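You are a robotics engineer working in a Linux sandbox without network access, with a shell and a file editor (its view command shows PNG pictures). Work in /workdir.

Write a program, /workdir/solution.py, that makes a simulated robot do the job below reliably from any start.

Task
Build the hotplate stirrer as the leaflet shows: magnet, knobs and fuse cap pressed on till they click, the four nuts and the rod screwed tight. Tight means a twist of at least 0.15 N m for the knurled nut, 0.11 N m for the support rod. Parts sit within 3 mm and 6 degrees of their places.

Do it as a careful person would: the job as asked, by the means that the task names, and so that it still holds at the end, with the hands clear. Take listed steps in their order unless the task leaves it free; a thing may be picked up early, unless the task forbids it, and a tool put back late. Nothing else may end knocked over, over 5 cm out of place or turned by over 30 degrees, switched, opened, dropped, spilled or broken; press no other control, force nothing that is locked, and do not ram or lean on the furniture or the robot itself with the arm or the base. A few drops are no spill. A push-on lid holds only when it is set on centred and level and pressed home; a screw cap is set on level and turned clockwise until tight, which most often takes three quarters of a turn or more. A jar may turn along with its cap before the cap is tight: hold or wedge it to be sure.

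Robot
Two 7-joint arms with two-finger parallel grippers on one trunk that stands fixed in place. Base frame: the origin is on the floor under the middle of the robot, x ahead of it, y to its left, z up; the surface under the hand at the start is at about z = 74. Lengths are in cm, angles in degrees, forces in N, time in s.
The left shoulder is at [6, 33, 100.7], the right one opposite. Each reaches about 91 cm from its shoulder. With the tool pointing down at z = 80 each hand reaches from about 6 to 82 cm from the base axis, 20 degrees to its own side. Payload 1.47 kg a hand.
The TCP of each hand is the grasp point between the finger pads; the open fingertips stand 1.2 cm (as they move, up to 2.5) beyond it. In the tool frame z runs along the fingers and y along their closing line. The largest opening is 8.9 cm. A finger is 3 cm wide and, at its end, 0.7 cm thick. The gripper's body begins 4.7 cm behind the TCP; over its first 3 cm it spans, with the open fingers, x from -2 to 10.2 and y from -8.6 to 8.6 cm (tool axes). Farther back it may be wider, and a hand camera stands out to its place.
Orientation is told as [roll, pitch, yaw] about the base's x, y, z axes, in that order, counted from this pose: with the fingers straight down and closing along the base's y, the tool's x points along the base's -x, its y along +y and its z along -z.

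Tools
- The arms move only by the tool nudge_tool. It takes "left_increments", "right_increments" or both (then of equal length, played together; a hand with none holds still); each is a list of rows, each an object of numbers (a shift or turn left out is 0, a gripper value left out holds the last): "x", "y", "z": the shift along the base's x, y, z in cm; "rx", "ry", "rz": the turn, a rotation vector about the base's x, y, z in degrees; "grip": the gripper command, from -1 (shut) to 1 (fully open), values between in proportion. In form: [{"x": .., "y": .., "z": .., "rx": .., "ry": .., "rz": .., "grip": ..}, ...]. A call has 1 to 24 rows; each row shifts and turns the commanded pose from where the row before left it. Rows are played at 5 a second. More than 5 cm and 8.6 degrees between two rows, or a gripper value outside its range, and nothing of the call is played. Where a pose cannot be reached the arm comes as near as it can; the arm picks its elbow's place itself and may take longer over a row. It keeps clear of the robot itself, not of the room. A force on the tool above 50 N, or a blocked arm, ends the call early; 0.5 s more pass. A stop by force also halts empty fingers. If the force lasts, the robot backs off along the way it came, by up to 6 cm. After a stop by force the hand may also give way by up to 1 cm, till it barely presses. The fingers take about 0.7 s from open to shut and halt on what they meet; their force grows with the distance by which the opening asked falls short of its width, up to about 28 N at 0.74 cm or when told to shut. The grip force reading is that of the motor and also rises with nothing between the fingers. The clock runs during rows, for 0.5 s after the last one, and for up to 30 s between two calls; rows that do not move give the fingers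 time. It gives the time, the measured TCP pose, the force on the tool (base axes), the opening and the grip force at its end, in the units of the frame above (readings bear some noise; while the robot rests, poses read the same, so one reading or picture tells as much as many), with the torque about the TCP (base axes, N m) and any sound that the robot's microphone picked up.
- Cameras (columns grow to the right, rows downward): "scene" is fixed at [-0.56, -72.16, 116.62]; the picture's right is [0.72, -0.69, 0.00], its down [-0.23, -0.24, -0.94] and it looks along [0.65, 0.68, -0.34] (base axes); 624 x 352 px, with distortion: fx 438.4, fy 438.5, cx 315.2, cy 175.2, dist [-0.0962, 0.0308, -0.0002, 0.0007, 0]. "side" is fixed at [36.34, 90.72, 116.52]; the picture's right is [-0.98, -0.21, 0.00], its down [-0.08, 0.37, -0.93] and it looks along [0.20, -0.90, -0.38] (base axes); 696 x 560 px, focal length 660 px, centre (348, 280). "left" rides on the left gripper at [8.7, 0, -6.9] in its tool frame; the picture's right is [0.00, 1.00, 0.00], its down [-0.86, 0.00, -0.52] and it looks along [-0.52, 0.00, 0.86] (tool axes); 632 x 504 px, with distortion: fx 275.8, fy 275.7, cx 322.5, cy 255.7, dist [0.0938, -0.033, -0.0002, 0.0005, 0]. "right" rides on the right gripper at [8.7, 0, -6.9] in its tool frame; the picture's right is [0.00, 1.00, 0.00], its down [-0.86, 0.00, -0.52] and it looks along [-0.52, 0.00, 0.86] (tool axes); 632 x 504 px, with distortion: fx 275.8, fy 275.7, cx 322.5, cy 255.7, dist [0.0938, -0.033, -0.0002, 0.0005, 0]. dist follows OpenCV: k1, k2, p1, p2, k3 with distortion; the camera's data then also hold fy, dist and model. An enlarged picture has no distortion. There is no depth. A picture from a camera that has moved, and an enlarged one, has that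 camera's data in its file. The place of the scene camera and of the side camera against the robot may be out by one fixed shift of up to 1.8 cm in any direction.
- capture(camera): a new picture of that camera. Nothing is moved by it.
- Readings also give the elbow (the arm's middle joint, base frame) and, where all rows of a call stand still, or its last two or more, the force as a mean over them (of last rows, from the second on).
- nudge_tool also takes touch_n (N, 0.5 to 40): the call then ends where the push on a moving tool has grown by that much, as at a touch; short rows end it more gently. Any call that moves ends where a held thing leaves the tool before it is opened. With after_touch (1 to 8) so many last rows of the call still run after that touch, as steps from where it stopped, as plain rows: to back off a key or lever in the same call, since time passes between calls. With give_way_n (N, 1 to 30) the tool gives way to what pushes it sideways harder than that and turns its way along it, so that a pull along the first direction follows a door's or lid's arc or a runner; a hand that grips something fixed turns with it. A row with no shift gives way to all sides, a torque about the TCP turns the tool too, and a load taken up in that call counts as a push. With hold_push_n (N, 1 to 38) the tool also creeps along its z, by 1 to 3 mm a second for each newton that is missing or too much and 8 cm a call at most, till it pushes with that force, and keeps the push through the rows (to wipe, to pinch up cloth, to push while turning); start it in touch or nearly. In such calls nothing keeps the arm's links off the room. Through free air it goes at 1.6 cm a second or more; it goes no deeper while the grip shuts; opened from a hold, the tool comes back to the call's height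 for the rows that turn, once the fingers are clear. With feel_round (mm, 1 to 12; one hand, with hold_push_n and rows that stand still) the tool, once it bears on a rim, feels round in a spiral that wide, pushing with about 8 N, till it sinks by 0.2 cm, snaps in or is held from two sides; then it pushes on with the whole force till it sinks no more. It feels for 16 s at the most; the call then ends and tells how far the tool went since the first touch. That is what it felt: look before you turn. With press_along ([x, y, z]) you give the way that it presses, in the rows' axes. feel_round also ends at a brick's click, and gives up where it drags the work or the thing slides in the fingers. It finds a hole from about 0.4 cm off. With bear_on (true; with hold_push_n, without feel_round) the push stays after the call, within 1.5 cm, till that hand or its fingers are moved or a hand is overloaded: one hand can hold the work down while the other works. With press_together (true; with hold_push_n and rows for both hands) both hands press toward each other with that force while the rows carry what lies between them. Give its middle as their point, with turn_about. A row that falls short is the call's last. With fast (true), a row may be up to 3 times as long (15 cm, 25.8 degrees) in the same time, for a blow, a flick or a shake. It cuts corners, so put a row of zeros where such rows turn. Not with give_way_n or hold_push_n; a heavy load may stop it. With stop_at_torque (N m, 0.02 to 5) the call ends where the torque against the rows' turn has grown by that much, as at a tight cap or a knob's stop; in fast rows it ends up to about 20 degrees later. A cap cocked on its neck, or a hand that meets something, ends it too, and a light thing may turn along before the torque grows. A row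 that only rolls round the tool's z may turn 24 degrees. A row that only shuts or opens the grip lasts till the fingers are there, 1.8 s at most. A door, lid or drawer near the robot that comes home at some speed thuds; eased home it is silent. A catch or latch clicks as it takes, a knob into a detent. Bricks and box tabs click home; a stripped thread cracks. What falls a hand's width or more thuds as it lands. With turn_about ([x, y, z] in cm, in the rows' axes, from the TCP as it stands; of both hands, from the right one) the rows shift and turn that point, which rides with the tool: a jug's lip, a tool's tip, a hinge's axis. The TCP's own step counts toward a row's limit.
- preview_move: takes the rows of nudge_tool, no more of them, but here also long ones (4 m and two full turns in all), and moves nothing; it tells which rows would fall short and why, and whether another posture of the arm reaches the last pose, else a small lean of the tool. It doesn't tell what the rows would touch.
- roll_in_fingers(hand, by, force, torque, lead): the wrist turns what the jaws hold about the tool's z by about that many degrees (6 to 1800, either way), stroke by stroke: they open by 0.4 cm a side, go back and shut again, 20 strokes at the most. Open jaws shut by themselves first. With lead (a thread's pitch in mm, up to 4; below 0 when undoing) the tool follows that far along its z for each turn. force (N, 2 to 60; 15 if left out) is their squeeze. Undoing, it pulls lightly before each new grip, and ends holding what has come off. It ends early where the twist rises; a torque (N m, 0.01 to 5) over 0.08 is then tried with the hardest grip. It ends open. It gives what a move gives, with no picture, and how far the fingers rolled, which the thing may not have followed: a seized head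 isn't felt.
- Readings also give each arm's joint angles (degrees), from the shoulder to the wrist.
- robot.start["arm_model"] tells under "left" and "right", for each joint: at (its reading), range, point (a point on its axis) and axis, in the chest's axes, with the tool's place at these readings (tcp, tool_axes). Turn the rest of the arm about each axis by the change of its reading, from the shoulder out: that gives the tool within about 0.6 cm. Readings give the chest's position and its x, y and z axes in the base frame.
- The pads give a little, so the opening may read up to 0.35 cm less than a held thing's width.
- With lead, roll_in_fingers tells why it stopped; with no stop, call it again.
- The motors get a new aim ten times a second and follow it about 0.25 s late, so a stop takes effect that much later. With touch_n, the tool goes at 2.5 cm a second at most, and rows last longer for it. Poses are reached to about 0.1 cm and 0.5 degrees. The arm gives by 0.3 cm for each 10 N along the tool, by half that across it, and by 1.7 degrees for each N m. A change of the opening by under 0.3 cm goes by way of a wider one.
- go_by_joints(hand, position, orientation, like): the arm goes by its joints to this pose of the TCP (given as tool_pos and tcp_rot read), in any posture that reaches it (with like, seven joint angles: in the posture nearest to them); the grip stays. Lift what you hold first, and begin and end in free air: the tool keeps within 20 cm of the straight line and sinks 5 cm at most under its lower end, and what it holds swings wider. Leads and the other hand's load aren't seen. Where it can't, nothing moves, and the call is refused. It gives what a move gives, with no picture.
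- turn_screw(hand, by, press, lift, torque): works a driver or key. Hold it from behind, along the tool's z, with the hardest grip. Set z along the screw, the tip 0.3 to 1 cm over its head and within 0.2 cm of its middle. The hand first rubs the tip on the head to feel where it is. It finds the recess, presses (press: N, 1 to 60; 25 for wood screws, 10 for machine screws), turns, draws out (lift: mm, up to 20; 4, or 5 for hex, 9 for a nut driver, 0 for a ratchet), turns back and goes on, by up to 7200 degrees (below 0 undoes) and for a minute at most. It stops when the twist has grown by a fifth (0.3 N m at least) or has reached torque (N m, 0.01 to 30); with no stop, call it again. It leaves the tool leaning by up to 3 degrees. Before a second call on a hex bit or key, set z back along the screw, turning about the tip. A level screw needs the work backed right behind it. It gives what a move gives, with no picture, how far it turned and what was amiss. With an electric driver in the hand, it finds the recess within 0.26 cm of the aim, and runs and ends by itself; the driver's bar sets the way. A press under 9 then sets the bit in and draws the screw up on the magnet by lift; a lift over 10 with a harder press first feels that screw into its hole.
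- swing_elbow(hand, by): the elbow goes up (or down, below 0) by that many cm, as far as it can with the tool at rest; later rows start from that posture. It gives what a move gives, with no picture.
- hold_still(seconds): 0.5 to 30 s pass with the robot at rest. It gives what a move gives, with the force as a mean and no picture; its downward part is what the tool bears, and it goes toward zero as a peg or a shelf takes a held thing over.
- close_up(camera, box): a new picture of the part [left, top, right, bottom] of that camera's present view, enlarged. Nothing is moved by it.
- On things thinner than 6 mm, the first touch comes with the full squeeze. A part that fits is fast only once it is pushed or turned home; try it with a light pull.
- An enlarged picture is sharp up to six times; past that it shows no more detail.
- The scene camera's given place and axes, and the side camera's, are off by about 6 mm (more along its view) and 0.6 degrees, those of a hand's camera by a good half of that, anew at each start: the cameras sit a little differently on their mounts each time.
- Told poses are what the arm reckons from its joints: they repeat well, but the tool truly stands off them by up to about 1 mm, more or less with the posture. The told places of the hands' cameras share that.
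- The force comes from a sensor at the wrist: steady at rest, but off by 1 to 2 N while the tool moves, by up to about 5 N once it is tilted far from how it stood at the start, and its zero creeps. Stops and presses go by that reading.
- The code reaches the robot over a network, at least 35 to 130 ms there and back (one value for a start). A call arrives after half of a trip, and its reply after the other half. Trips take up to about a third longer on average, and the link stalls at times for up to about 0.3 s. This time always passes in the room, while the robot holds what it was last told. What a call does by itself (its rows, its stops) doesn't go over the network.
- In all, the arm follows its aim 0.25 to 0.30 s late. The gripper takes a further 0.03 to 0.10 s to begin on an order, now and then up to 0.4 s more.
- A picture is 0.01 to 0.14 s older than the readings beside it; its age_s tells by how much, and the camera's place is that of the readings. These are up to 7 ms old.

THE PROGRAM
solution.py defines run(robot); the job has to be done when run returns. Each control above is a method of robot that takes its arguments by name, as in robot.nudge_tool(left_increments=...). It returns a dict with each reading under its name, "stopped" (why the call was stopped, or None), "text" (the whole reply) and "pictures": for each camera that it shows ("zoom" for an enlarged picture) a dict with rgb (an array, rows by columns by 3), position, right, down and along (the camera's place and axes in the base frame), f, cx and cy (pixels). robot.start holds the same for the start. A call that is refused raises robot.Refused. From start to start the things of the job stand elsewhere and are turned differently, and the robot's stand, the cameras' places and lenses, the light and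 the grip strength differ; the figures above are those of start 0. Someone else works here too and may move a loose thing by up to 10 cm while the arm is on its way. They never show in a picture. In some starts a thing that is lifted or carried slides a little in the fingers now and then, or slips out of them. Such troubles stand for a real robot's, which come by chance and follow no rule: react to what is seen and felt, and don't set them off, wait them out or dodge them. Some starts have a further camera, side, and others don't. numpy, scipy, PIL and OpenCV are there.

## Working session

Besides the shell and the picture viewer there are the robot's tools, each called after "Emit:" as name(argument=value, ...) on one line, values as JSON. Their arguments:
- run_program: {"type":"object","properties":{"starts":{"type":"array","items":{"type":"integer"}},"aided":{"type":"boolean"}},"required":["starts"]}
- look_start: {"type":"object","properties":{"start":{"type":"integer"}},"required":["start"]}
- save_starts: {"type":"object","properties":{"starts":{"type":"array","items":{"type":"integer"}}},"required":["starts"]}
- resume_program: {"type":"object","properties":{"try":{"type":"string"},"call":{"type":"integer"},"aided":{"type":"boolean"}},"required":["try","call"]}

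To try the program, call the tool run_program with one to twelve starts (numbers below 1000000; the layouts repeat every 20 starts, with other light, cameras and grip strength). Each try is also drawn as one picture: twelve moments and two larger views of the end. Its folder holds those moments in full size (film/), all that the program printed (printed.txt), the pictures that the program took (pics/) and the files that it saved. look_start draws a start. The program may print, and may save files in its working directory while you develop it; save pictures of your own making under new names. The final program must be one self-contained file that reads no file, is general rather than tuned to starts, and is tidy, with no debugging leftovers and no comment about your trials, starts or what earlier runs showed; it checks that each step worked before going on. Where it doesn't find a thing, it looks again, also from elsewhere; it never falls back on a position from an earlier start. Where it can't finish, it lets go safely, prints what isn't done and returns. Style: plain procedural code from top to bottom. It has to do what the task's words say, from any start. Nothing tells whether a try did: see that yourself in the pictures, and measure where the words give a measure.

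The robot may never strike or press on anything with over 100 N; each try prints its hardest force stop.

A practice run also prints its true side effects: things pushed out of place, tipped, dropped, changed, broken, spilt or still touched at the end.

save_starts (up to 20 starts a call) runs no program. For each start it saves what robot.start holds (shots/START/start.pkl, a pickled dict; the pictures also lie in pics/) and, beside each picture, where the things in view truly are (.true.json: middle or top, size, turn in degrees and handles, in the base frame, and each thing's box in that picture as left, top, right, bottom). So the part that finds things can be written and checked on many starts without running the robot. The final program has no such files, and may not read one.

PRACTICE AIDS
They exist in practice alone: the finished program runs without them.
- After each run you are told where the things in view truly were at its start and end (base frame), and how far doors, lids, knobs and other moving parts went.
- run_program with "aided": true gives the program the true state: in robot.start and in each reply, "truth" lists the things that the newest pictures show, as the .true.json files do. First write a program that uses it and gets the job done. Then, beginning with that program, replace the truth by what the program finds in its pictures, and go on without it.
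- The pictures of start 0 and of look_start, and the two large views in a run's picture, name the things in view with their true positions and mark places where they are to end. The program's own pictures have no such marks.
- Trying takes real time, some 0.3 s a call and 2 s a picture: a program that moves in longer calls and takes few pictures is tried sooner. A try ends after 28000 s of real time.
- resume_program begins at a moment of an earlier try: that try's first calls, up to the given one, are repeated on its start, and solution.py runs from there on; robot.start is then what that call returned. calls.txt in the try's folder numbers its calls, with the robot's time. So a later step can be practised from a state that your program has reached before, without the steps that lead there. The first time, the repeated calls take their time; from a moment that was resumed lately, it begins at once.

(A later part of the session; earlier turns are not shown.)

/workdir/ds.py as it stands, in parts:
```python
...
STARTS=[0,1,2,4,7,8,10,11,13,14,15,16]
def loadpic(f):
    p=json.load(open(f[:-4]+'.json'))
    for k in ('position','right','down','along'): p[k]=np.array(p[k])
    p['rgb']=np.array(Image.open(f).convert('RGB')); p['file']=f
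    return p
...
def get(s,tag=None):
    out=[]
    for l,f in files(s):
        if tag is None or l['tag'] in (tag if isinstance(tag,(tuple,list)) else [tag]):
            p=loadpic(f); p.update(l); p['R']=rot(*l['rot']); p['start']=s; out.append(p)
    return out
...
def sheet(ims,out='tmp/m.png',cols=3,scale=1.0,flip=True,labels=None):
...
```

View /workdir/tmp/m.png

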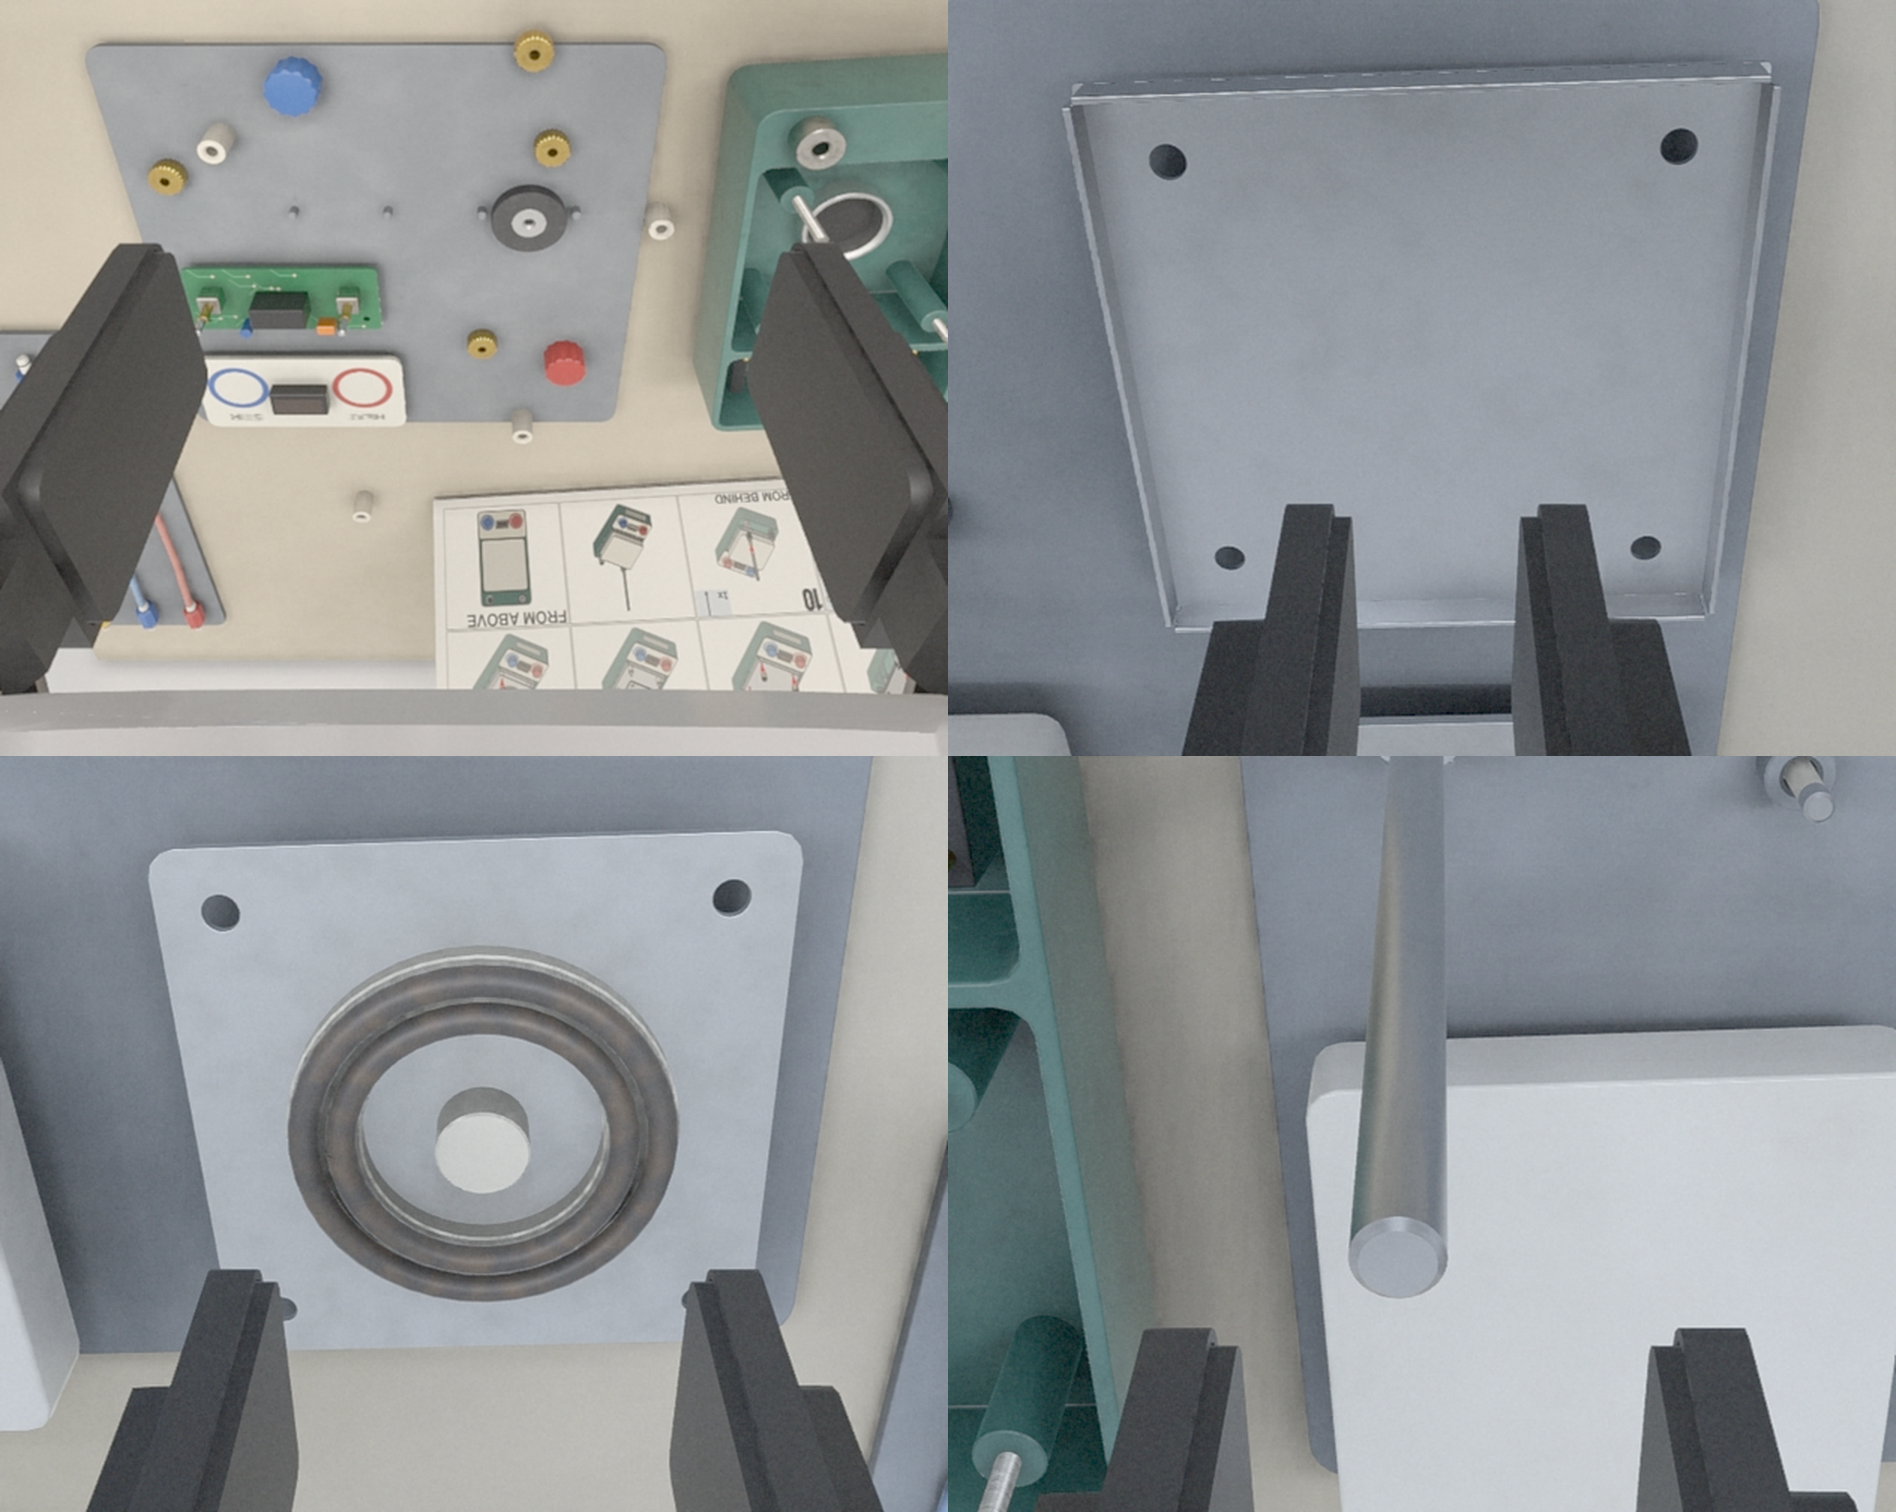

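```bash
mkdir -p /workdir/src; cd /workdir; cat > src/00_head.py <<'EOF'
"""Builds the hotplate stirrer from its leaflet, guided by the two hand cameras and the wrist force.

Lengths are in cm and angles in degrees. A pose is a 4 x 4 matrix in the base frame.
"""
import cv2
import numpy as np
from scipy.spatial.transform import Rotation

EOF
cat > src/20_fit.py <<'EOF'

# ---------------------------------------------------------------- poses

def turn(vector):
    """Rotation matrix of a rotation vector."""
    return Rotation.from_rotvec(np.array(vector, float), degrees=True).as_matrix()


def turn_vector(matrix):
    return Rotation.from_matrix(matrix).as_rotvec(degrees=True)


def pose_of(position, axes=np.eye(3)):
    pose = np.eye(4)
    pose[:3, :3], pose[:3, 3] = axes, position
    return pose


def flat_pose(x, y, z, yaw=0.0):
    return pose_of([x, y, z], turn([0, 0, yaw]))


def shifted(pose, shift):
    return pose_of(pose[:3, 3] + shift, pose[:3, :3])


def carry(pose, points):
    """Points given in the frame of a pose, in the base frame."""
    return np.asarray(points, float) @ pose[:3, :3].T + pose[:3, 3]


def local(pose, points):
    """Points of the base frame, in the frame of a pose."""
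    return (np.asarray(points, float) - pose[:3, 3]) @ pose[:3, :3]


def heading(vector):
    return np.degrees(np.arctan2(vector[1], vector[0]))


def direction(angle):
    return np.array([np.cos(np.radians(angle)), np.sin(np.radians(angle)), 0.0])


def tilt_of(pose):
    return np.degrees(np.arccos(np.clip(pose[2, 2], -1, 1)))


def wrapped(angle, period=360.0):
    return (angle + period / 2) % period - period / 2


def gap(a, b):
    """Distance of two points, seen from above."""
    return np.hypot(a[0] - b[0], a[1] - b[1])


# ---------------------------------------------------------------- fitting shapes to pictures

def make_view(picture, mount_error=np.eye(4)):
    """A picture with its camera's pose, corrected by how the camera really sits."""
    told = pose_of(picture['position'], np.column_stack([picture['right'], picture['down'], picture['along']]))
    told[:3, :3] = Rotation.from_matrix(told[:3, :3]).as_matrix()
    rgb = np.asarray(picture['rgb'], np.uint8)
    lab = cv2.cvtColor(rgb.astype(np.float32) / 255, cv2.COLOR_RGB2Lab) * np.float32([1, 1.3, 1.3])
    return dict(camera=told @ mount_error, f=picture['f'], centre=np.array([picture['cx'], picture['cy']]),
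                rgb=rgb, lab=cv2.GaussianBlur(lab, (0, 0), 1.0), hidden_by=[])


def project(view, points):
    """Pixels of points, and the pixels that a cm spans there."""
    seen = local(view['camera'], points)
    scale = view['f'] / np.maximum(seen[..., 2], 1.0)
    return seen[..., :2] * scale[..., None] + view['centre'], scale


def on_level(view, pixels, z):
    """Where the rays through pixels meet the level z."""
    flat = (np.asarray(pixels, float) - view['centre']) / view['f']
    rays = np.concatenate([flat, np.ones_like(flat[..., :1])], -1) @ view['camera'][:3, :3].T
    eye = view['camera'][:3, 3]
    return eye + rays * ((z - eye[2]) / np.minimum(rays[..., 2:], -1e-3))


def sample(image, pixels):
    """Image values at a two-dimensional array of pixels."""
    return cv2.remap(image, pixels.astype(np.float32), None, cv2.INTER_LINEAR, borderMode=cv2.BORDER_REPLICATE)


def in_picture(view, pixels, border=3):
    rows, columns = view['rgb'].shape[:2]
    return ((pixels > border) & (pixels < [columns - 1 - border, rows - 1 - border])).all(-1)


def behind(shape, pose, points, eye, margin):
    """Which points the solids of a shape, grown by a margin, hide from the eye."""
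    start = local(pose, points)
    ray = local(pose, eye) - start + 1e-9
    length = np.linalg.norm(ray, axis=1)
    hidden = np.zeros(len(start), bool)
    for x0, x1, y0, y1, z0, z1 in shape.get('blocks', ()):
        a = (np.array([x0, y0, z0]) - margin - start) / ray
        b = (np.array([x1, y1, z1]) + margin - start) / ray
        enter = np.maximum(np.minimum(a, b).max(1), 0.3 / length)
        hidden |= enter < np.minimum(np.maximum(a, b).min(1), 1)
    for x, y, radius, z0, z1 in shape.get('posts', ()):
        off = start[:, :2] - [x, y]
        square = (ray[:, :2] ** 2).sum(1)
        middle = -(off * ray[:, :2]).sum(1) / square
        half = np.sqrt(np.maximum(middle ** 2 - ((off ** 2).sum(1) - (radius + margin) ** 2) / square, 0))
        a, b = (z0 - margin - start[:, 2]) / ray[:, 2], (z1 + margin - start[:, 2]) / ray[:, 2]
        enter = np.maximum(np.maximum(middle - half, np.minimum(a, b)), 0.3 / length)
        hidden |= enter < np.minimum(np.minimum(middle + half, np.maximum(a, b)), 1)
    return hidden


def outline(shape, eye):
    """Points and tangents along all the edges of a shape, for an eye given in the shape's frame."""
    step = shape['step']
    lines = [(np.array(line[:3], float), np.array(line[3:], float)) for line in shape.get('lines', ())]
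    points, tangents = [], []
    for x, y, radius, z in shape.get('rings', ()):
        angle = np.linspace(0, 2 * np.pi, max(16, int(6.3 * radius / step)), endpoint=False)
        points.append(np.column_stack([x + radius * np.cos(angle), y + radius * np.sin(angle), 0 * angle + z]))
        tangents.append(np.column_stack([-np.sin(angle), np.cos(angle), 0 * angle]))
    for x0, x1, y0, y1, z, corner in shape.get('frames', ()):
        lines += [(np.array([x0 + corner, y, z]), np.array([x1 - corner, y, z])) for y in (y0, y1)]
        lines += [(np.array([x, y0 + corner, z]), np.array([x, y1 - corner, z])) for x in (x0, x1)]
    for x, y, radius, z0, z1 in shape.get('posts', ()):
        toward = eye[:2] - [x, y]
        spread = np.degrees(np.arccos(min(1.0, radius / (np.hypot(*toward) + 1e-6))))
        for side in (-1, 1):
            foot = np.array([x, y, 0]) + radius * direction(heading(toward) + side * spread)
            lines.append((foot + [0, 0, z0], foot + [0, 0, z1]))
    for a, b in lines:
        count = max(3, int(np.linalg.norm(b - a) / step))
        points.append(a + np.outer((np.arange(count) + 0.5) / count, b - a))
        tangents.append(np.tile((b - a) / np.linalg.norm(b - a), (count, 1)))
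    return np.concatenate(points), np.concatenate(tangents)


def visible_edges(view, shape, pose):
    """The edge points of a shape that a view can show, in the base frame, with their normals in the picture."""
    eye = view['camera'][:3, 3]
    points, tangents = outline(shape, local(pose, eye))
    points, tangents = carry(pose, points), tangents @ pose[:3, :3].T
    pixels = project(view, points)[0]
    shown = in_picture(view, pixels) & ~behind(shape, pose, points, eye, -0.03)
    for other, other_pose in view['hidden_by']:
        shown &= ~behind(other, other_pose, points, eye, 0.1)
    along = project(view, points + 0.01 * tangents)[0] - pixels
    normals = along[:, ::-1] * [1, -1] / (np.linalg.norm(along, axis=1, keepdims=True) + 1e-12)
    return points[shown], normals[shown], shown


def nearest_edges(view, points, normals, reach):
    """For each point, how far along its normal the likeliest edge lies (cm), and how clear that edge is (0 to 1)."""
    pixels, scale = project(view, points)
    half = int(np.clip(2 * reach * np.median(scale), 3, 60))
    steps = np.arange(-half - 1, half + 2)
    line = pixels[:, None] + steps[:, None] * normals[:, None]
    across = 1.5 * normals[:, None, ::-1] * [1, -1]
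    profile = (sample(view['lab'], line - across) + sample(view['lab'], line) + sample(view['lab'], line + across)) / 3
    slope = np.linalg.norm(profile[:, 2:] - profile[:, :-2], axis=2) / 2
    before, here, after = slope[:, :-2], slope[:, 1:-1], slope[:, 2:]
    nearness = np.exp(-0.5 * (steps[2:-2] / np.maximum(reach * scale, 1.5)[:, None]) ** 2)
    merit = np.where((here >= before) & (here > after), here / (here + 1.5) * nearness, 0)
    pick = np.arange(len(points)), merit.argmax(1)
    bend = np.maximum(2 * here[pick] - before[pick] - after[pick], 1e-6)
    offset = steps[2:-2][pick[1]] + np.clip((after[pick] - before[pick]) / (2 * bend), -0.5, 0.5)
    clear = np.clip((here[pick] - 0.25) / 0.6, 0, 1) * (merit[pick] > 0)
    return offset / scale, clear


def fit(views, shape, guess, slack, reach=0.3, axes=np.eye(3)):
    """Moves a shape onto the edges in the views. Gives its pose, and the share of its edges that were found.

    slack tells how far the pose may be off the guess: three shifts and three turns, along the given axes.
    """
    pose = guess.copy()
    frame = np.kron(np.eye(2), axes.T)
    stiffness = frame.T @ np.diag(1 / np.r_[slack[:3], np.radians(slack[3:])] ** 2) @ frame
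    found = []
    for width in np.r_[np.geomspace(reach, shape['rough'], 7), [shape['rough']] * 2]:
        strain = np.r_[pose[:3, 3] - guess[:3, 3], np.radians(turn_vector(pose[:3, :3] @ guess[:3, :3].T))]
        matrix, vector, found = stiffness.copy(), -stiffness @ strain, []
        for view in views:
            points, normals, _ = visible_edges(view, shape, pose)
            if len(points) < 6:
                continue
            offset, clear = nearest_edges(view, points, normals, width)
            seen = local(view['camera'], points)
            push = np.column_stack([normals, -(normals * seen[:, :2]).sum(1) / seen[:, 2]]) @ view['camera'][:3, :3].T
            rows = np.column_stack([push, np.cross(points - pose[:3, 3], push)])
            grain = max(shape['rough'], 0.8 / np.median(project(view, points)[1]))
            weight = clear / (1 + (offset / max(width, grain)) ** 2) ** 2 / (1.5 * grain) ** 2
            matrix += rows.T @ (rows * weight[:, None])
            vector += rows.T @ (weight * offset)
            found += list(clear * (np.abs(offset) < 1.3 * grain))
        step = np.linalg.solve(matrix, vector)
        pose = pose_of(pose[:3, 3] + step[:3], turn(np.degrees(step[3:])) @ pose[:3, :3])
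    return pose, (np.mean(found) if len(found) >= 15 else 0.0)


def edge_field(view, blur):
    """The direction of the edges at each pixel, as a doubled angle, smeared over some pixels."""
    lab = cv2.GaussianBlur(view['lab'], (0, 0), max(0.5, blur / 3))
    dx, dy = cv2.Sobel(lab, -1, 1, 0, scale=0.125), cv2.Sobel(lab, -1, 0, 1, scale=0.125)
    xx, yy, xy = (dx * dx).sum(2), (dy * dy).sum(2), (dx * dy).sum(2)
    field = np.dstack([xx - yy, 2 * xy]) / (xx + yy + 0.5)[..., None]
    return cv2.GaussianBlur(field, (0, 0), blur)


def scan(view, shape, guesses, span, step):
    """Slides each guess over a level grid; gives the best place of each as (score, pose), the best first."""
    scale = project(view, guesses[0][:3, 3])[1]
    field = edge_field(view, max(0.7, 0.5 * step * scale))
    ticks = np.arange(-span, span + step / 2, step)
    shifts = np.array([[x, y, 0] for x in ticks for y in ticks])
    results = []
    for guess in guesses:
        points, normals, _ = visible_edges(view, shape, guess)
        if len(points) < 10:
            continue
        few = slice(None, None, 1 + len(points) // 200)
        points, normals = points[few], normals[few]
        pixels = project(view, points + shifts[:, None])[0]
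        doubled = np.column_stack([normals[:, 0] ** 2 - normals[:, 1] ** 2, 2 * normals[:, 0] * normals[:, 1]])
        scores = ((sample(field, pixels) * doubled).sum(2) * in_picture(view, pixels)).mean(1)
        results.append((scores.max(), shifted(guess, shifts[scores.argmax()])))
    return sorted(results, key=lambda result: -result[0])
EOF
cat > src/10_shapes.py <<'EOF'

# ---------------------------------------------------------------- shapes
# A shape stands on its origin, with z up. Its edges are rings (x, y, radius, z), frames (x0, x1, y0, y1, z, corner),
# lines (two ends) and the sides of its posts. Its solids are posts (x, y, radius, z0, z1) and blocks (x0 ... z1).
# step is the spacing of the points along its edges, rough how far the real edges may stray from them.
# The x of the housing, the board and the panel points to the stirrer's rear.

STUDS = [(7.15, 5.0), (7.15, -5.0), (-2.85, 5.0), (-2.85, -5.0)]
HOLES = [(5.0, 5.0), (5.0, -5.0), (-5.0, 5.0), (-5.0, -5.0)]
SHAPES = {
    'housing': dict(
        step=0.5, rough=0.04,
        frames=[(-12.85, 12.85, -7.8, 7.8, 5.75, 1.4), (-4.8, 9.6, -7.2, 7.2, 5.75, 0.9), (-12.25, -5.4, -7.2, 7.2, 5.75, 0.9)],
        rings=[(2.15, 0, 2.55, 2.2), (11.5, 5, 1.15, 7.0), (11.5, 5, 0.5, 7.0)],
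        posts=[(x, y, 0.3, 5.8, 9.3) for x, y in STUDS] + [(x, y, 0.75, 1.5, 5.8) for x, y in STUDS]
        + [(11.5, 5, 1.15, 5.8, 7.0), (11.5, -5, 1.1, 5.8, 7.2)],
        blocks=[(-12, 12, 7.2, 7.8, 0, 5.7), (-12, 12, -7.8, -7.2, 0, 5.7), (-12.85, -12.25, -7, 7, 0, 5.7),
                (9.6, 12.85, -7, 7, 0, 5.7), (-5.4, -4.8, -7.2, 7.2, 0, 5.7)]),
    'spacer': dict(
        step=0.12, rough=0.025, posts=[(0, 0, 0.8, 0, 2.0)],
        rings=[(0, 0, 0.78, 0.02), (0, 0, 0.78, 1.98), (0, 0, 0.36, 0.16), (0, 0, 0.36, 1.84)]),
    'nut': dict(
        step=0.12, rough=0.05, posts=[(0, 0, 1.05, 0, 1.0)],
        rings=[(0, 0, 1.03, 0), (0, 0, 1.03, 1.0), (0, 0, 0.33, 0), (0, 0, 0.33, 1.0)]),
    'knob': dict(step=0.12, rough=0.08, posts=[(0, 0, 1.48, 0, 1.8)], rings=[(0, 0, 1.44, 0), (0, 0, 1.44, 1.78)]),
    'cap': dict(step=0.1, rough=0.06, posts=[(0, 0, 1.03, 0, 2.1)], rings=[(0, 0, 1.0, 0), (0, 0, 1.0, 2.08)]),
    'magnet': dict(
        step=0.2, rough=0.025, posts=[(0, 0, 2.4, 0, 1.0)],
        rings=[(0, 0, 2.4, 0), (0, 0, 2.4, 1.0), (0, 0, 1.05, 1.0), (0, 0, 0.42, 1.0)]),
    'motor': dict(
        step=0.2, rough=0.03, posts=[(0, 0, 2.2, 0, 2.8), (0, 0, 0.25, 3.1, 4.0)],
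        rings=[(0, 0, 2.2, 0.5), (0, 0, 2.2, 2.3), (0, 0, 2.2, 2.8), (0, 0, 2.0, 3.0), (0, 0, 0.6, 3.1)]),
    'fuse': dict(step=0.06, rough=0.02, posts=[(0, 0, 0.32, 1.2, 3.15)], rings=[(0, 0, 0.26, 3.2), (0, 0, 0.32, 2.6)]),
    'fuse stand': dict(step=0.1, rough=0.02, posts=[(0, 0, 0.75, 0, 1.2)], rings=[(0, 0, 0.75, 1.2), (0, 0, 0.75, 0), (0, 0, 0.45, 1.2)]),
    'rod': dict(
        step=0.3, rough=0.03, posts=[(0, 0, 0.5, 2.4, 21.1), (0, 0, 1.05, 1.4, 2.4)],
        rings=[(0, 0, 0.42, 21.2), (0, 0, 0.5, 21.1), (0, 0, 1.05, 2.4)]),
    'board': dict(
        step=0.3, rough=0.03,
        frames=[(-2.8, 2.8, -6.5, 6.5, 0.16, 0.4), (-0.9, 0.9, -1.9, 1.9, 1.9, 0.1)]
        + [(-1.25, 0.05, y - 0.65, y + 0.65, 1.0, 0.1) for y in (-4.7, 4.7)],
        rings=[(1.6, -5.55, 0.27, 0.16), (1.6, 5.55, 0.27, 0.16)],
        posts=[(-0.6, -4.7, 0.28, 1.0, 3.7), (-0.6, 4.7, 0.28, 1.0, 3.7)],
        blocks=[(-0.9, 0.9, -1.9, 1.9, 0.1, 1.9), (-1.25, 0.05, -5.35, -4.05, 0.1, 1.0), (-1.25, 0.05, 4.05, 5.35, 0.1, 1.0)]),
    'panel': dict(
        step=0.3, rough=0.03, frames=[(-3.8, 3.8, -7.6, 7.6, 0.3, 0.9), (-1.2, 1.2, -2.1, 2.1, 1.4, 0.2)],
        rings=[(-0.65, y, radius, 0.3) for y in (-4.7, 4.7) for radius in (1.7, 2.15)],
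        blocks=[(-1.2, 1.2, -2.1, 2.1, 0.3, 1.4)]),
    'shield': dict(
        step=0.4, rough=0.04, frames=[(-6.6, 6.6, -6.6, 6.6, 1.0, 0.3), (-6.6, 6.6, -6.6, 6.6, 0, 0.3)],
        rings=[(x, y, 0.4, 0.15) for x, y in HOLES],
        blocks=[(-6.6, 6.6, -6.6, 6.6, 0, 0.15), (-6.6, -6.45, -6.6, 6.6, 0, 1), (6.45, 6.6, -6.6, 6.6, 0, 1),
                (-6.6, 6.6, -6.6, -6.45, 0, 1), (-6.6, 6.6, 6.45, 6.6, 0, 1)]),
    'heater': dict(
        step=0.4, rough=0.04, frames=[(-6.3, 6.3, -6.3, 6.3, 0.4, 0.7)],
        rings=[(x, y, 0.4, 0.4) for x, y in HOLES] + [(0, 0, 1.0, 1.5), (0, 0, 4.2, 0.9)],
        posts=[(0, 0, 1.0, 0.4, 1.5)], blocks=[(-6.3, 6.3, -6.3, 6.3, 0, 0.4)]),
    'top': dict(
        step=0.4, rough=0.04, frames=[(-6.78, 6.78, -6.78, 6.78, 2.38, 1.0), (-6.8, 6.8, -6.8, 6.8, 0, 1.0)],
        blocks=[(-6.8, 6.8, -6.8, 6.8, 0, 2.35)]),
}
EOF
cat > bundle.py <<'EOF'
"""offline refinement of shape parameters"""
import numpy as np, cv2
from scipy.optimize import least_squares
def load_src(*names):
    import glob; g={}
    for f in sorted(glob.glob('/workdir/src/*.py')):
        if not names or any(n in f for n in names) or '00_' in f: exec(compile(open(f).read(),f,'exec'),g)
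    return g
def draw(V,view,items,scale=1):
    im=(255*(view['rgb']/255.)**.7).astype(np.uint8)
    if scale!=1: im=cv2.resize(im,None,fx=scale,fy=scale,interpolation=cv2.INTER_CUBIC)
    for shape,pose in items:
        P,N,_=V['visible_edges'](view,shape,pose)
        if len(P)<3: continue
        off,cl=V['nearest_edges'](view,P,N,shape['rough']); px,sc=V['project'](view,P)
        for p,o,c,s in zip(px,off,cl,sc):
            ok=c>.5 and abs(o)<1.3*max(shape['rough'],.8/s)
            cv2.circle(im,tuple(int(v) for v in np.round(((p+.5)*scale-.5)*8)),9,(0,255,0) if ok else (255,0,255),-1,cv2.LINE_AA,3)
    return im
def refine(V,build,theta,sig,obs,widths=(.15,.1,.06,.04,.04,.03)):
    """build(theta,ob)->shape; obs: dicts views,pose,guess,slack. Sample counts are frozen by a tiny step."""
    keys=list(theta); th=np.array([theta[k] for k in keys],float); th0=th.copy(); sg=np.array([sig.get(k,sig['*']) for k in keys])
    for w in widths:
        H=np.diag(1/sg**2); g=-(th-th0)/sg**2; sup=[]
        for ob in obs:
            sh=build(dict(zip(keys,th)),ob); pose=ob['pose']
            sl=np.r_[ob['slack'][:3],np.radians(ob['slack'][3:])]; guess=ob['guess']
            A=np.diag(1/sl**2); a=-A@np.r_[pose[:3,3]-guess[:3,3],np.radians(V['turn_vector'](pose[:3,:3]@guess[:3,:3].T))]
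            B=np.zeros((6,len(th))); 
            for view in ob['views']:
                P,N,shown=V['visible_edges'](view,sh,pose)
                if len(P)<6: continue
                off,cl=V['nearest_edges'](view,P,N,w); seen=V['local'](view['camera'],P)
                push=np.column_stack([N,-(N*seen[:,:2]).sum(1)/seen[:,2]])@view['camera'][:3,:3].T
                J=np.column_stack([push,np.cross(P-pose[:3,3],push)]); eye=V['local'](pose,view['camera'][:3,3]); P0=V['outline'](sh,eye)[0]
                K=[]
                for i in range(len(th)):
                    for e in (1e-6,-1e-6):
                        t=th.copy(); t[i]+=e; P1=V['outline'](build(dict(zip(keys,t)),ob),eye)[0]
                        if len(P1)==len(P0): break
                    K.append((((P1-P0)[shown]/e)@pose[:3,:3].T*push).sum(1) if len(P1)==len(P0) else 0*off)
                K=np.array(K).T; gr=max(sh['rough'],w*.7); wt=cl/(1+(off/max(w,sh['rough']))**2)**2/(1.5*gr)**2
                A+=J.T@(J*wt[:,None]); a+=J.T@(wt*off); B+=J.T@(K*wt[:,None]); H+=K.T@(K*wt[:,None]); g+=K.T@(wt*off)
                sup.append(np.mean(cl*(abs(off)<1.3*sh['rough'])))
            Ai=np.linalg.inv(A); H-=B.T@Ai@B; g-=B.T@Ai@a; ob['_']=(Ai,a,B)
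        d=np.linalg.solve(H,g); th=th+d
        for ob in obs:
            Ai,a,B=ob['_']; s=Ai@(a-B@d); p=ob['pose']
            ob['pose']=V['pose_of'](p[:3,3]+s[:3],V['turn'](np.degrees(s[3:]))@p[:3,:3])
    sd=np.sqrt(np.diag(np.linalg.inv(H)))
    print('support %.2f'%np.mean(sup),' '.join('%s=%.3f(%.3f)'%(k,v,s) for k,v,s in zip(keys,th,sd)))
    return dict(zip(keys,th))
EOF
cat > t_fing0.py <<'EOF'
from ds import *; from bundle import *
V=load_src('10_','20_')
def build(t,ob):
    w=ob['w']/2; tip=np.interp(ob['w'],[0,1.79,3.56,5.29,7.08,8.88],[2.5,2.54,2.45,2.24,1.83,1.23]); L=[]
    for s in (-1,1):
        L+=[(t['xo'],s*(w+t['yo']),tip-.15,t['xo'],s*(w+t['yo']),tip-1.0),
            (t['xo'],s*(w+.25),tip+t['zt'],t['xo'],s*(w+.55),tip+t['zt']),
            (1.1,s*(w+t['yp']),tip+t['zp'],-1.1,s*(w+t['yp']),tip+t['zp']),
            (-t['xp'],s*(w+t['yp']),tip-.5,-t['xp'],s*(w+t['yp']),tip-4.0),
            (t['x2'],s*(w+t['y2']),tip-1.5,t['x2'],s*(w+t['y2']),tip-3.0)]
    return dict(step=.1,rough=.02,lines=L)
th=dict(xo=1.5,yo=.7,zt=0,yp=0,zp=-.1,xp=1.4,x2=1.0,y2=1.25)
if __name__=='__main__':
    ims=[]
    for p in get(13,'fingers')[1:]+get(7,'heat shield')+get(7,'heater plate')+get(7,'circuit board'):
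        v=V['make_view'](p); T=V['pose_of'](p['pos'],p['R']); sh=build(th,dict(w=p['width']))
        r=[(V['fit']([v],sh,V['shifted'](T,[dx,dy,0]),[.4,.4,.4,.4,.4,.4],.2)) for dx in (-.3,0,.3) for dy in (-.3,0,.3)]
        pose,s=max(r,key=lambda a:a[1]); print(pose[:3,3]-T[:3,3],s)
        ims.append(draw(V,v,[(sh,pose)],1.5))
    sheet(ims,cols=2,flip=False)
EOF
python3 t_fing0.py
```

```text
[-0.24517281 -0.08606876  0.10479739] 0.82409245
[ 0.20927806  0.05024724 -0.4996125 ] 0.730917
[ 0.19871332  0.01101852 -0.63179844] 0.86804473
[-0.28565704 -0.16057091 -0.20648779] 0.8782331
```

View /workdir/tmp/m.png

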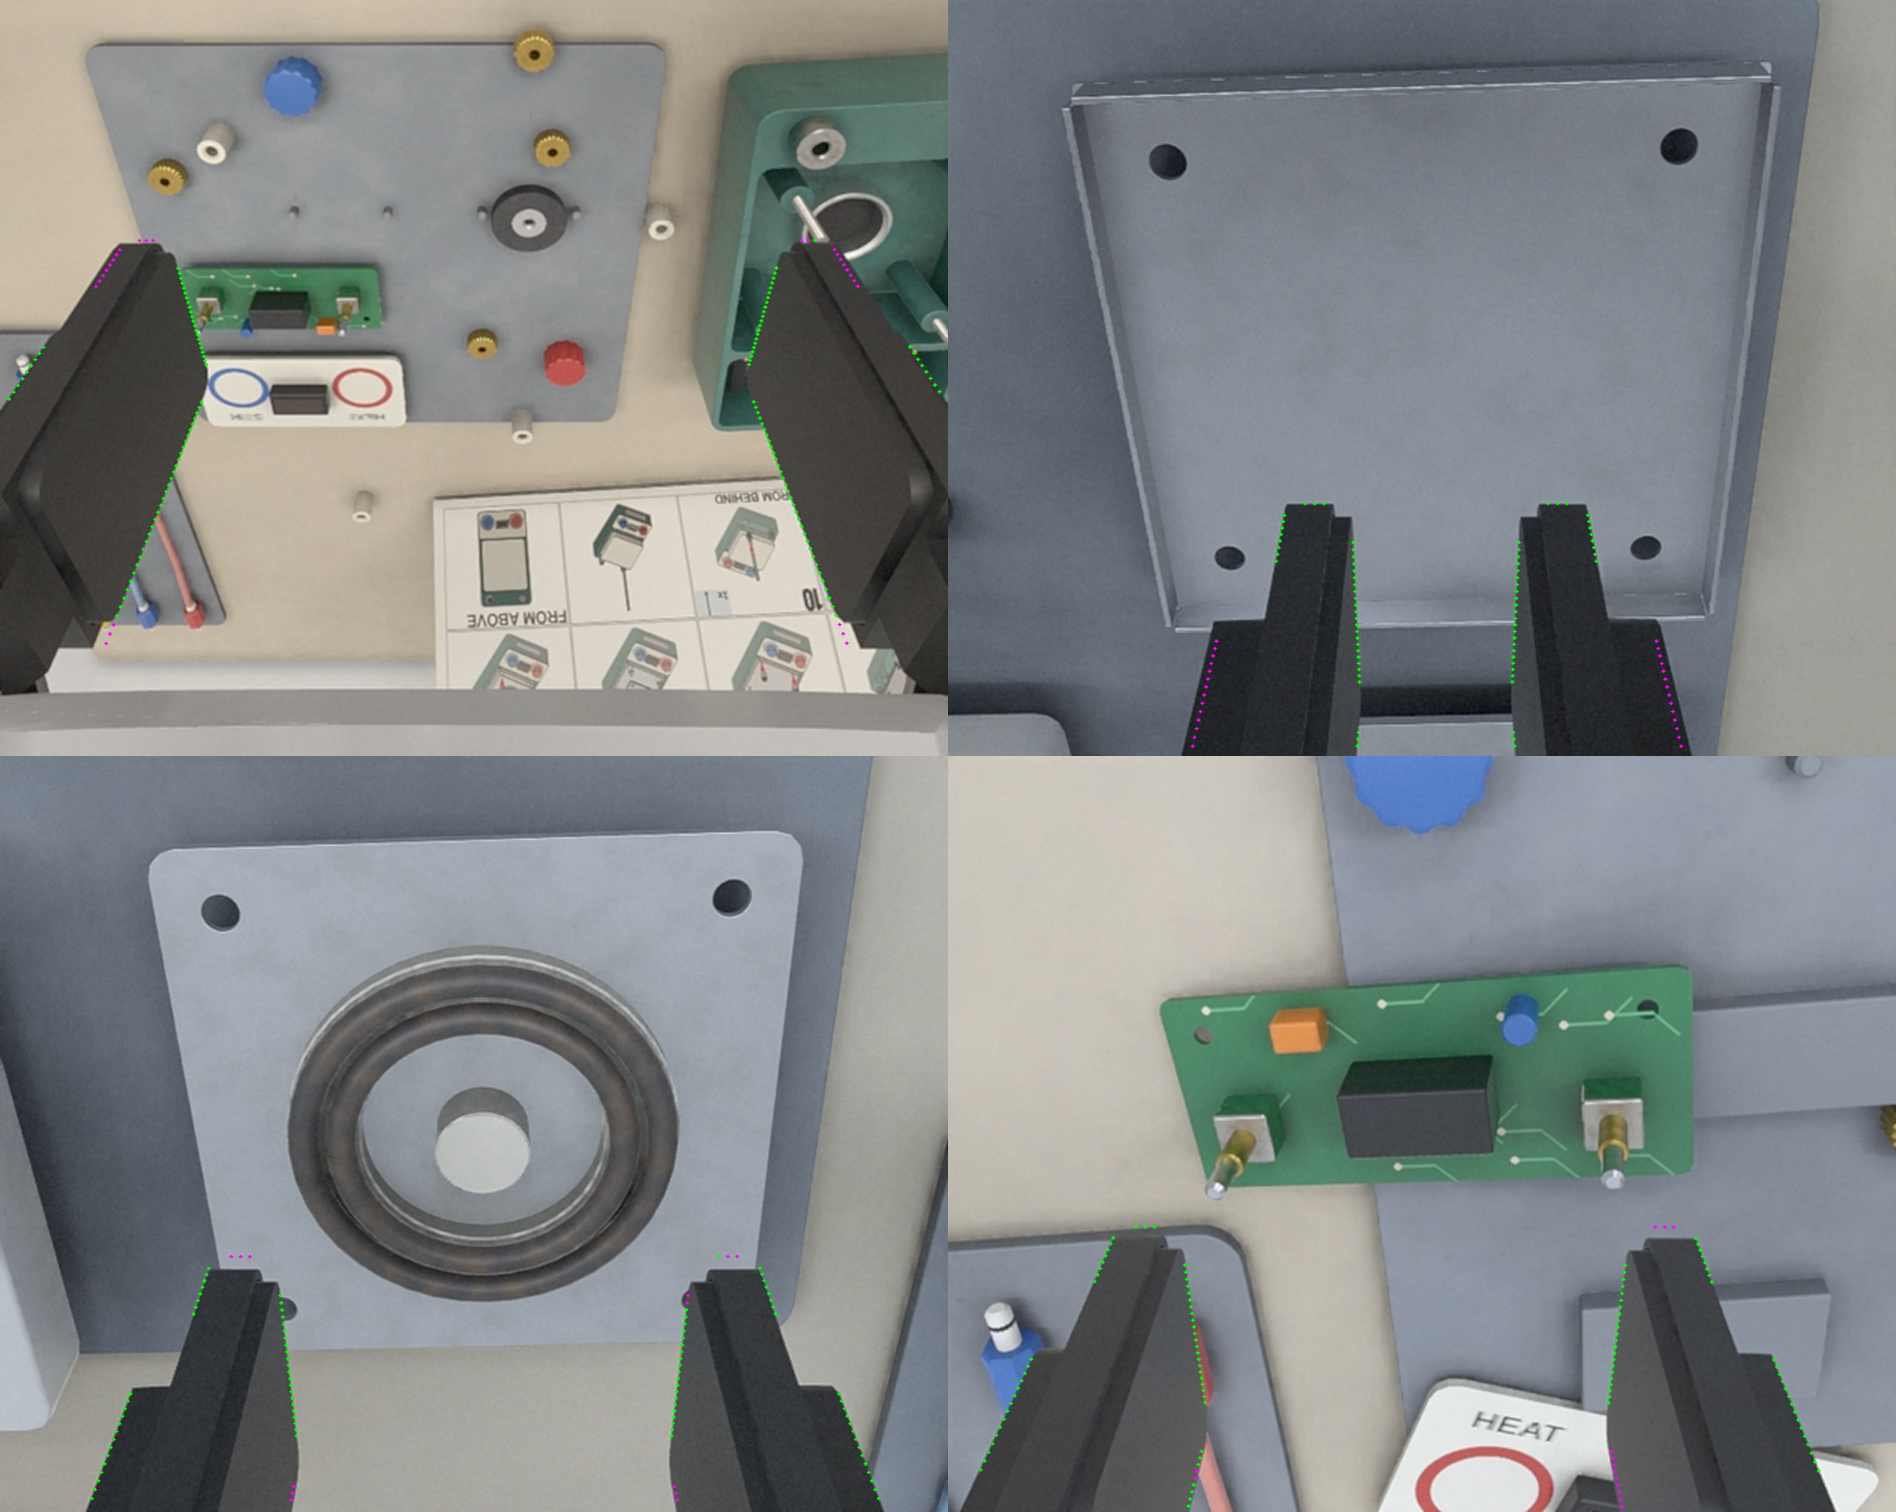

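```bash
cd /workdir; sed -i 's/sh=build(dict(zip(keys,th)),ob); pose=ob/pose=ob/; s/                P,N,shown=V/                sh=build(dict(zip(keys,th)),view); P,N,shown=V/; s/build(dict(zip(keys,t)),ob)/build(dict(zip(keys,t)),view)/' bundle.py
cat > t_fing1.py <<'EOF'
from ds import *; from bundle import *
import pickle
np.set_printoptions(precision=2,suppress=True,linewidth=200)
V=load_src('10_','20_')
def build(t,view):
    W=view['w']; w=W/2; tip=np.interp(W,[0,1.79,3.56,5.29,7.08,8.88],[2.5,2.54,2.45+t['t3'],2.24+t['t5'],1.83,1.23+t['t8']]); L=[]
    if W>8.7: w=4.44+t['w8']
    for s in (-1,1):
        L+=[(t['xo'],s*(w+t['yo']),tip-.15,t['xo'],s*(w+t['yo2']),tip-1.0),
            (t['xo'],s*(w+.25),tip,t['xo'],s*(w+.55),tip),
            (1.1,s*(w+t['yp']),tip+t['zp'],-1.1,s*(w+t['yp']),tip+t['zp']),
            (-t['xp'],s*(w+t['yp']),tip-.5,-t['xp'],s*(w+t['yp']),tip-3.4),
            (t['x2'],s*(w+t['y2']),tip-1.5,t['x2'],s*(w+t['y3']),tip-3.0)]
    return dict(step=.1,rough=.02,lines=L)
th=dict(xo=1.55,yo=.66,yo2=.66,yp=0,zp=-.12,xp=1.45,x2=1.0,y2=1.28,y3=1.28,t3=0,t5=0,t8=0,w8=0)
if __name__=='__main__':
  obs=[]
  for s in STARTS:
    A=get(s)
    for h in ('left','right'):
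        P=[p for p in A if p['hand']==h and p['tag'] in ('fingers','heat shield','heater plate','white top plate','rodtop','circuit board','control panel','stirrer motor','housing')]
        vs=[]
        for p in P:
            v=V['make_view'](p); v['camera']=np.linalg.inv(V['pose_of'](p['pos'],p['R']))@v['camera']; v['w']=p['width']; v['tag']=p['tag']; del v['rgb']; v['rgb']=np.empty((504,632,0)); v['lab']=v['lab'].astype(np.float16).astype(np.float32) if 0 else v['lab']
            if p['tag']!='housing': vs.append(v)
        C=np.mean([v['camera'] for v in vs],0)
        if s<5: print(s,h,C[:3,3],C[:3,2]*100)
        sh=build(th,vs[0]); r=[(V['fit']([vs[0]],sh,V['pose_of']([dx,dy,0]),[.4,.4,.4,.3,.3,.3],.2)) for dx in (-.5,0,.5) for dy in (-.4,0,.4)]
        pose,sc=max(r,key=lambda a:a[1]); obs.append(dict(views=vs,pose=pose,guess=np.eye(4),slack=np.array([.4,.4,.4,.5,.5,.5]),key=(s,h)))
  th=refine(V,build,th,{'*':.1,'yp':.02},obs,widths=(.15,.1,.1,.06,.04,.03,.02,.02))
  th=refine(V,build,th,{'*':.1,'yp':.02},obs,widths=(.06,.04,.03,.02,.02))
  for ob in obs:
    p1,s1=V['fit'](ob['views'][:1],build(th,ob['views'][0]),ob['pose'],[.4,.4,.4,.5,.5,.5],.05)
    print(ob['key'],ob['pose'][:3,3],V['turn_vector'](ob['pose'][:3,:3]),'single',p1[:3,3]-ob['pose'][:3,3],V['turn_vector'](p1[:3,:3]@ob['pose'][:3,:3].T),round(s1,2))
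  print(np.mean([o['pose'][:3,3] for o in obs],0),np.mean([V['turn_vector'](o['pose'][:3,:3]) for o in obs],0))
  pickle.dump({o['key']:np.linalg.inv(o['views'][0]['camera'])@np.linalg.inv(o['pose'])@o['views'][0]['camera'] for o in obs},open('mounts.pkl','wb'))
EOF
time python3 t_fing1.py
```

```text
0 left [ 8.67 -0.05 -6.79] [-51.76   0.    85.56]
0 right [ 8.7   0.07 -6.96] [-51.77   0.06  85.56]
1 left [ 8.72  0.02 -6.81] [-51.59   0.03  85.67]
1 right [ 8.59 -0.02 -6.93] [-51.62  -0.03  85.65]
2 left [ 8.72 -0.03 -6.79] [-51.75  -0.03  85.57]
2 right [ 8.67  0.1  -6.94] [-51.8    0.03  85.54]
4 left [ 8.49 -0.02 -6.57] [-51.69   0.01  85.6 ]
4 right [ 8.74 -0.02 -6.94] [-51.74  -0.01  85.57]
support 0.67 xo=1.610(0.048) yo=0.711(0.005) yo2=0.713(0.005) yp=0.003(0.003) zp=0.074(0.012) xp=1.423(0.048) x2=0.817(0.048) y2=1.403(0.006) y3=1.401(0.006) t3=0.063(0.015) t5=0.018(0.013) t8=0.027(0.012) w8=0.009(0.004)
support 0.67 xo=1.591(0.048) yo=0.710(0.005) yo2=0.712(0.005) yp=0.005(0.003) zp=0.087(0.011) xp=1.448(0.048) x2=0.792(0.048) y2=1.405(0.006) y3=1.404(0.006) t3=0.078(0.015) t5=0.011(0.013) t8=0.028(0.012) w8=0.010(0.004)
(0, 'left') [ 0.35 -0.38 -0.65] [0.11 0.32 0.06] single [-0.01  0.01  0.04] [-0.06 -0.19  0.19] 0.99
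(0, 'right') [ 0.25  0.08 -0.45] [-0.28  0.63  0.76] single [-0.01 -0.03 -0.05] [ 0.24 -0.19 -0.39] 1.0
(1, 'left') [ 0.29  0.28 -0.56] [ 0.11 -0.09  0.57] single [ 0.   -0.02  0.01] [-0.08  0.01 -0.26] 1.0
(1, 'right') [-0.77  0.36 -0.32] [-0.57 -0.25  0.03] single [-0.    0.01  0.  ] [ 0.04 -0.09  0.11] 0.63
(2, 'left') [-0.18 -0.24  0.08] [-0.02  0.21  0.48] single [-0.   -0.02 -0.01] [-0.14  0.07 -0.29] 1.0
(2, 'right') [ 0.07 -0.04 -0.43] [-0.3   0.06  1.  ] single [-0.   -0.02  0.05] [ 0.39 -0.21 -0.21] 0.81
(4, 'left') [-0.11  0.41  0.03] [0.05 0.02 0.03] single [ 0.03  0.01 -0.02] [0.02 0.07 0.  ] 0.43
(4, 'right') [-0.36 -0.44 -0.05] [ 0.14  0.2  -0.14] single [-0.01  0.01 -0.  ] [ 0.13 -0.09  0.21] 0.97
(7, 'left') [-0.35  0.05  0.42] [-0.09  0.12 -0.16] single [-0.01  0.01 -0.02] [-0.05 -0.18  0.12] 0.98
(7, 'right') [ 0.19 -0.19  0.  ] [ 0.03 -0.43  0.84] single [ 0.   -0.03  0.  ] [ 0.03 -0.09 -0.41] 0.95
(8, 'left') [ 0.19  0.24 -0.18] [ 0.01 -0.49  0.13] single [ 0.01 -0.01 -0.01] [-0.07  0.2  -0.15] 0.99
(8, 'right') [-0.3   0.34 -0.1 ] [-0.07 -0.02  0.73] single [-0.   -0.04 -0.06] [ 0.06  0.04 -0.66] 0.98
(10, 'left') [ 0.24 -0.38  0.05] [ 0.4  -0.08 -0.05] single [-0.    0.   -0.02] [ 0.08 -0.08 -0.03] 0.95
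(10, 'right') [ 0.44  0.35 -0.3 ] [ 0.22 -0.21 -0.13] single [-0.02 -0.01 -0.  ] [-0.13 -0.15  0.02] 0.56
(11, 'left') [-0.27  0.12 -0.03] [ 0.07 -0.37  0.12] single [ 0.   -0.01  0.05] [ 0.22  0.08 -0.16] 0.98
(11, 'right') [-0.05  0.06  0.07] [ 0.45 -0.31  0.54] single [ 0.   -0.02 -0.01] [-0.05  0.07 -0.3 ] 0.97
(13, 'left') [-0.62  0.37 -0.15] [ 0.42  0.07 -0.12] single [-0.   -0.02 -0.04] [ 0.12  0.08 -0.31] 0.65
(13, 'right') [ 0.26 -0.1  -0.3 ] [-0.11 -0.04 -0.2 ] single [-0.    0.    0.01] [ 0.02 -0.05  0.07] 1.0
(14, 'left') [-0.27 -0.37 -0.01] [ 0.51 -0.2  -0.35] single [0.   0.01 0.03] [-0.2  -0.05  0.07] 0.99
(14, 'right') [ 0.04 -0.34 -0.09] [ 0.13  0.03 -0.25] single [ 0.04 -0.02 -0.01] [-0.11  0.19 -0.1 ] 0.53
(15, 'left') [0.26 0.31 0.42] [-0.07  0.18  0.3 ] single [-0.01 -0.01 -0.01] [-0.05 -0.2  -0.22] 0.98
(15, 'right') [-0.21  0.28 -0.32] [0.03 0.41 0.13] single [-0.01 -0.01  0.  ] [-0.03 -0.17 -0.15] 0.99
(16, 'left') [-0.32  0.27  0.82] [ 0.06 -0.29 -0.15] single [ 0.01  0.03 -0.07] [-0.04  0.34  0.45] 0.98
(16, 'right') [ 0.14 -0.23 -0.42] [-0.11  0.27  0.45] single [-0.   -0.01  0.  ] [-0.03 -0.02 -0.18] 0.99
[-0.05  0.03 -0.1 ] [ 0.05 -0.01  0.19]
real	0m13.003s
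user	0m12.168s
sys	0m0.719s
```

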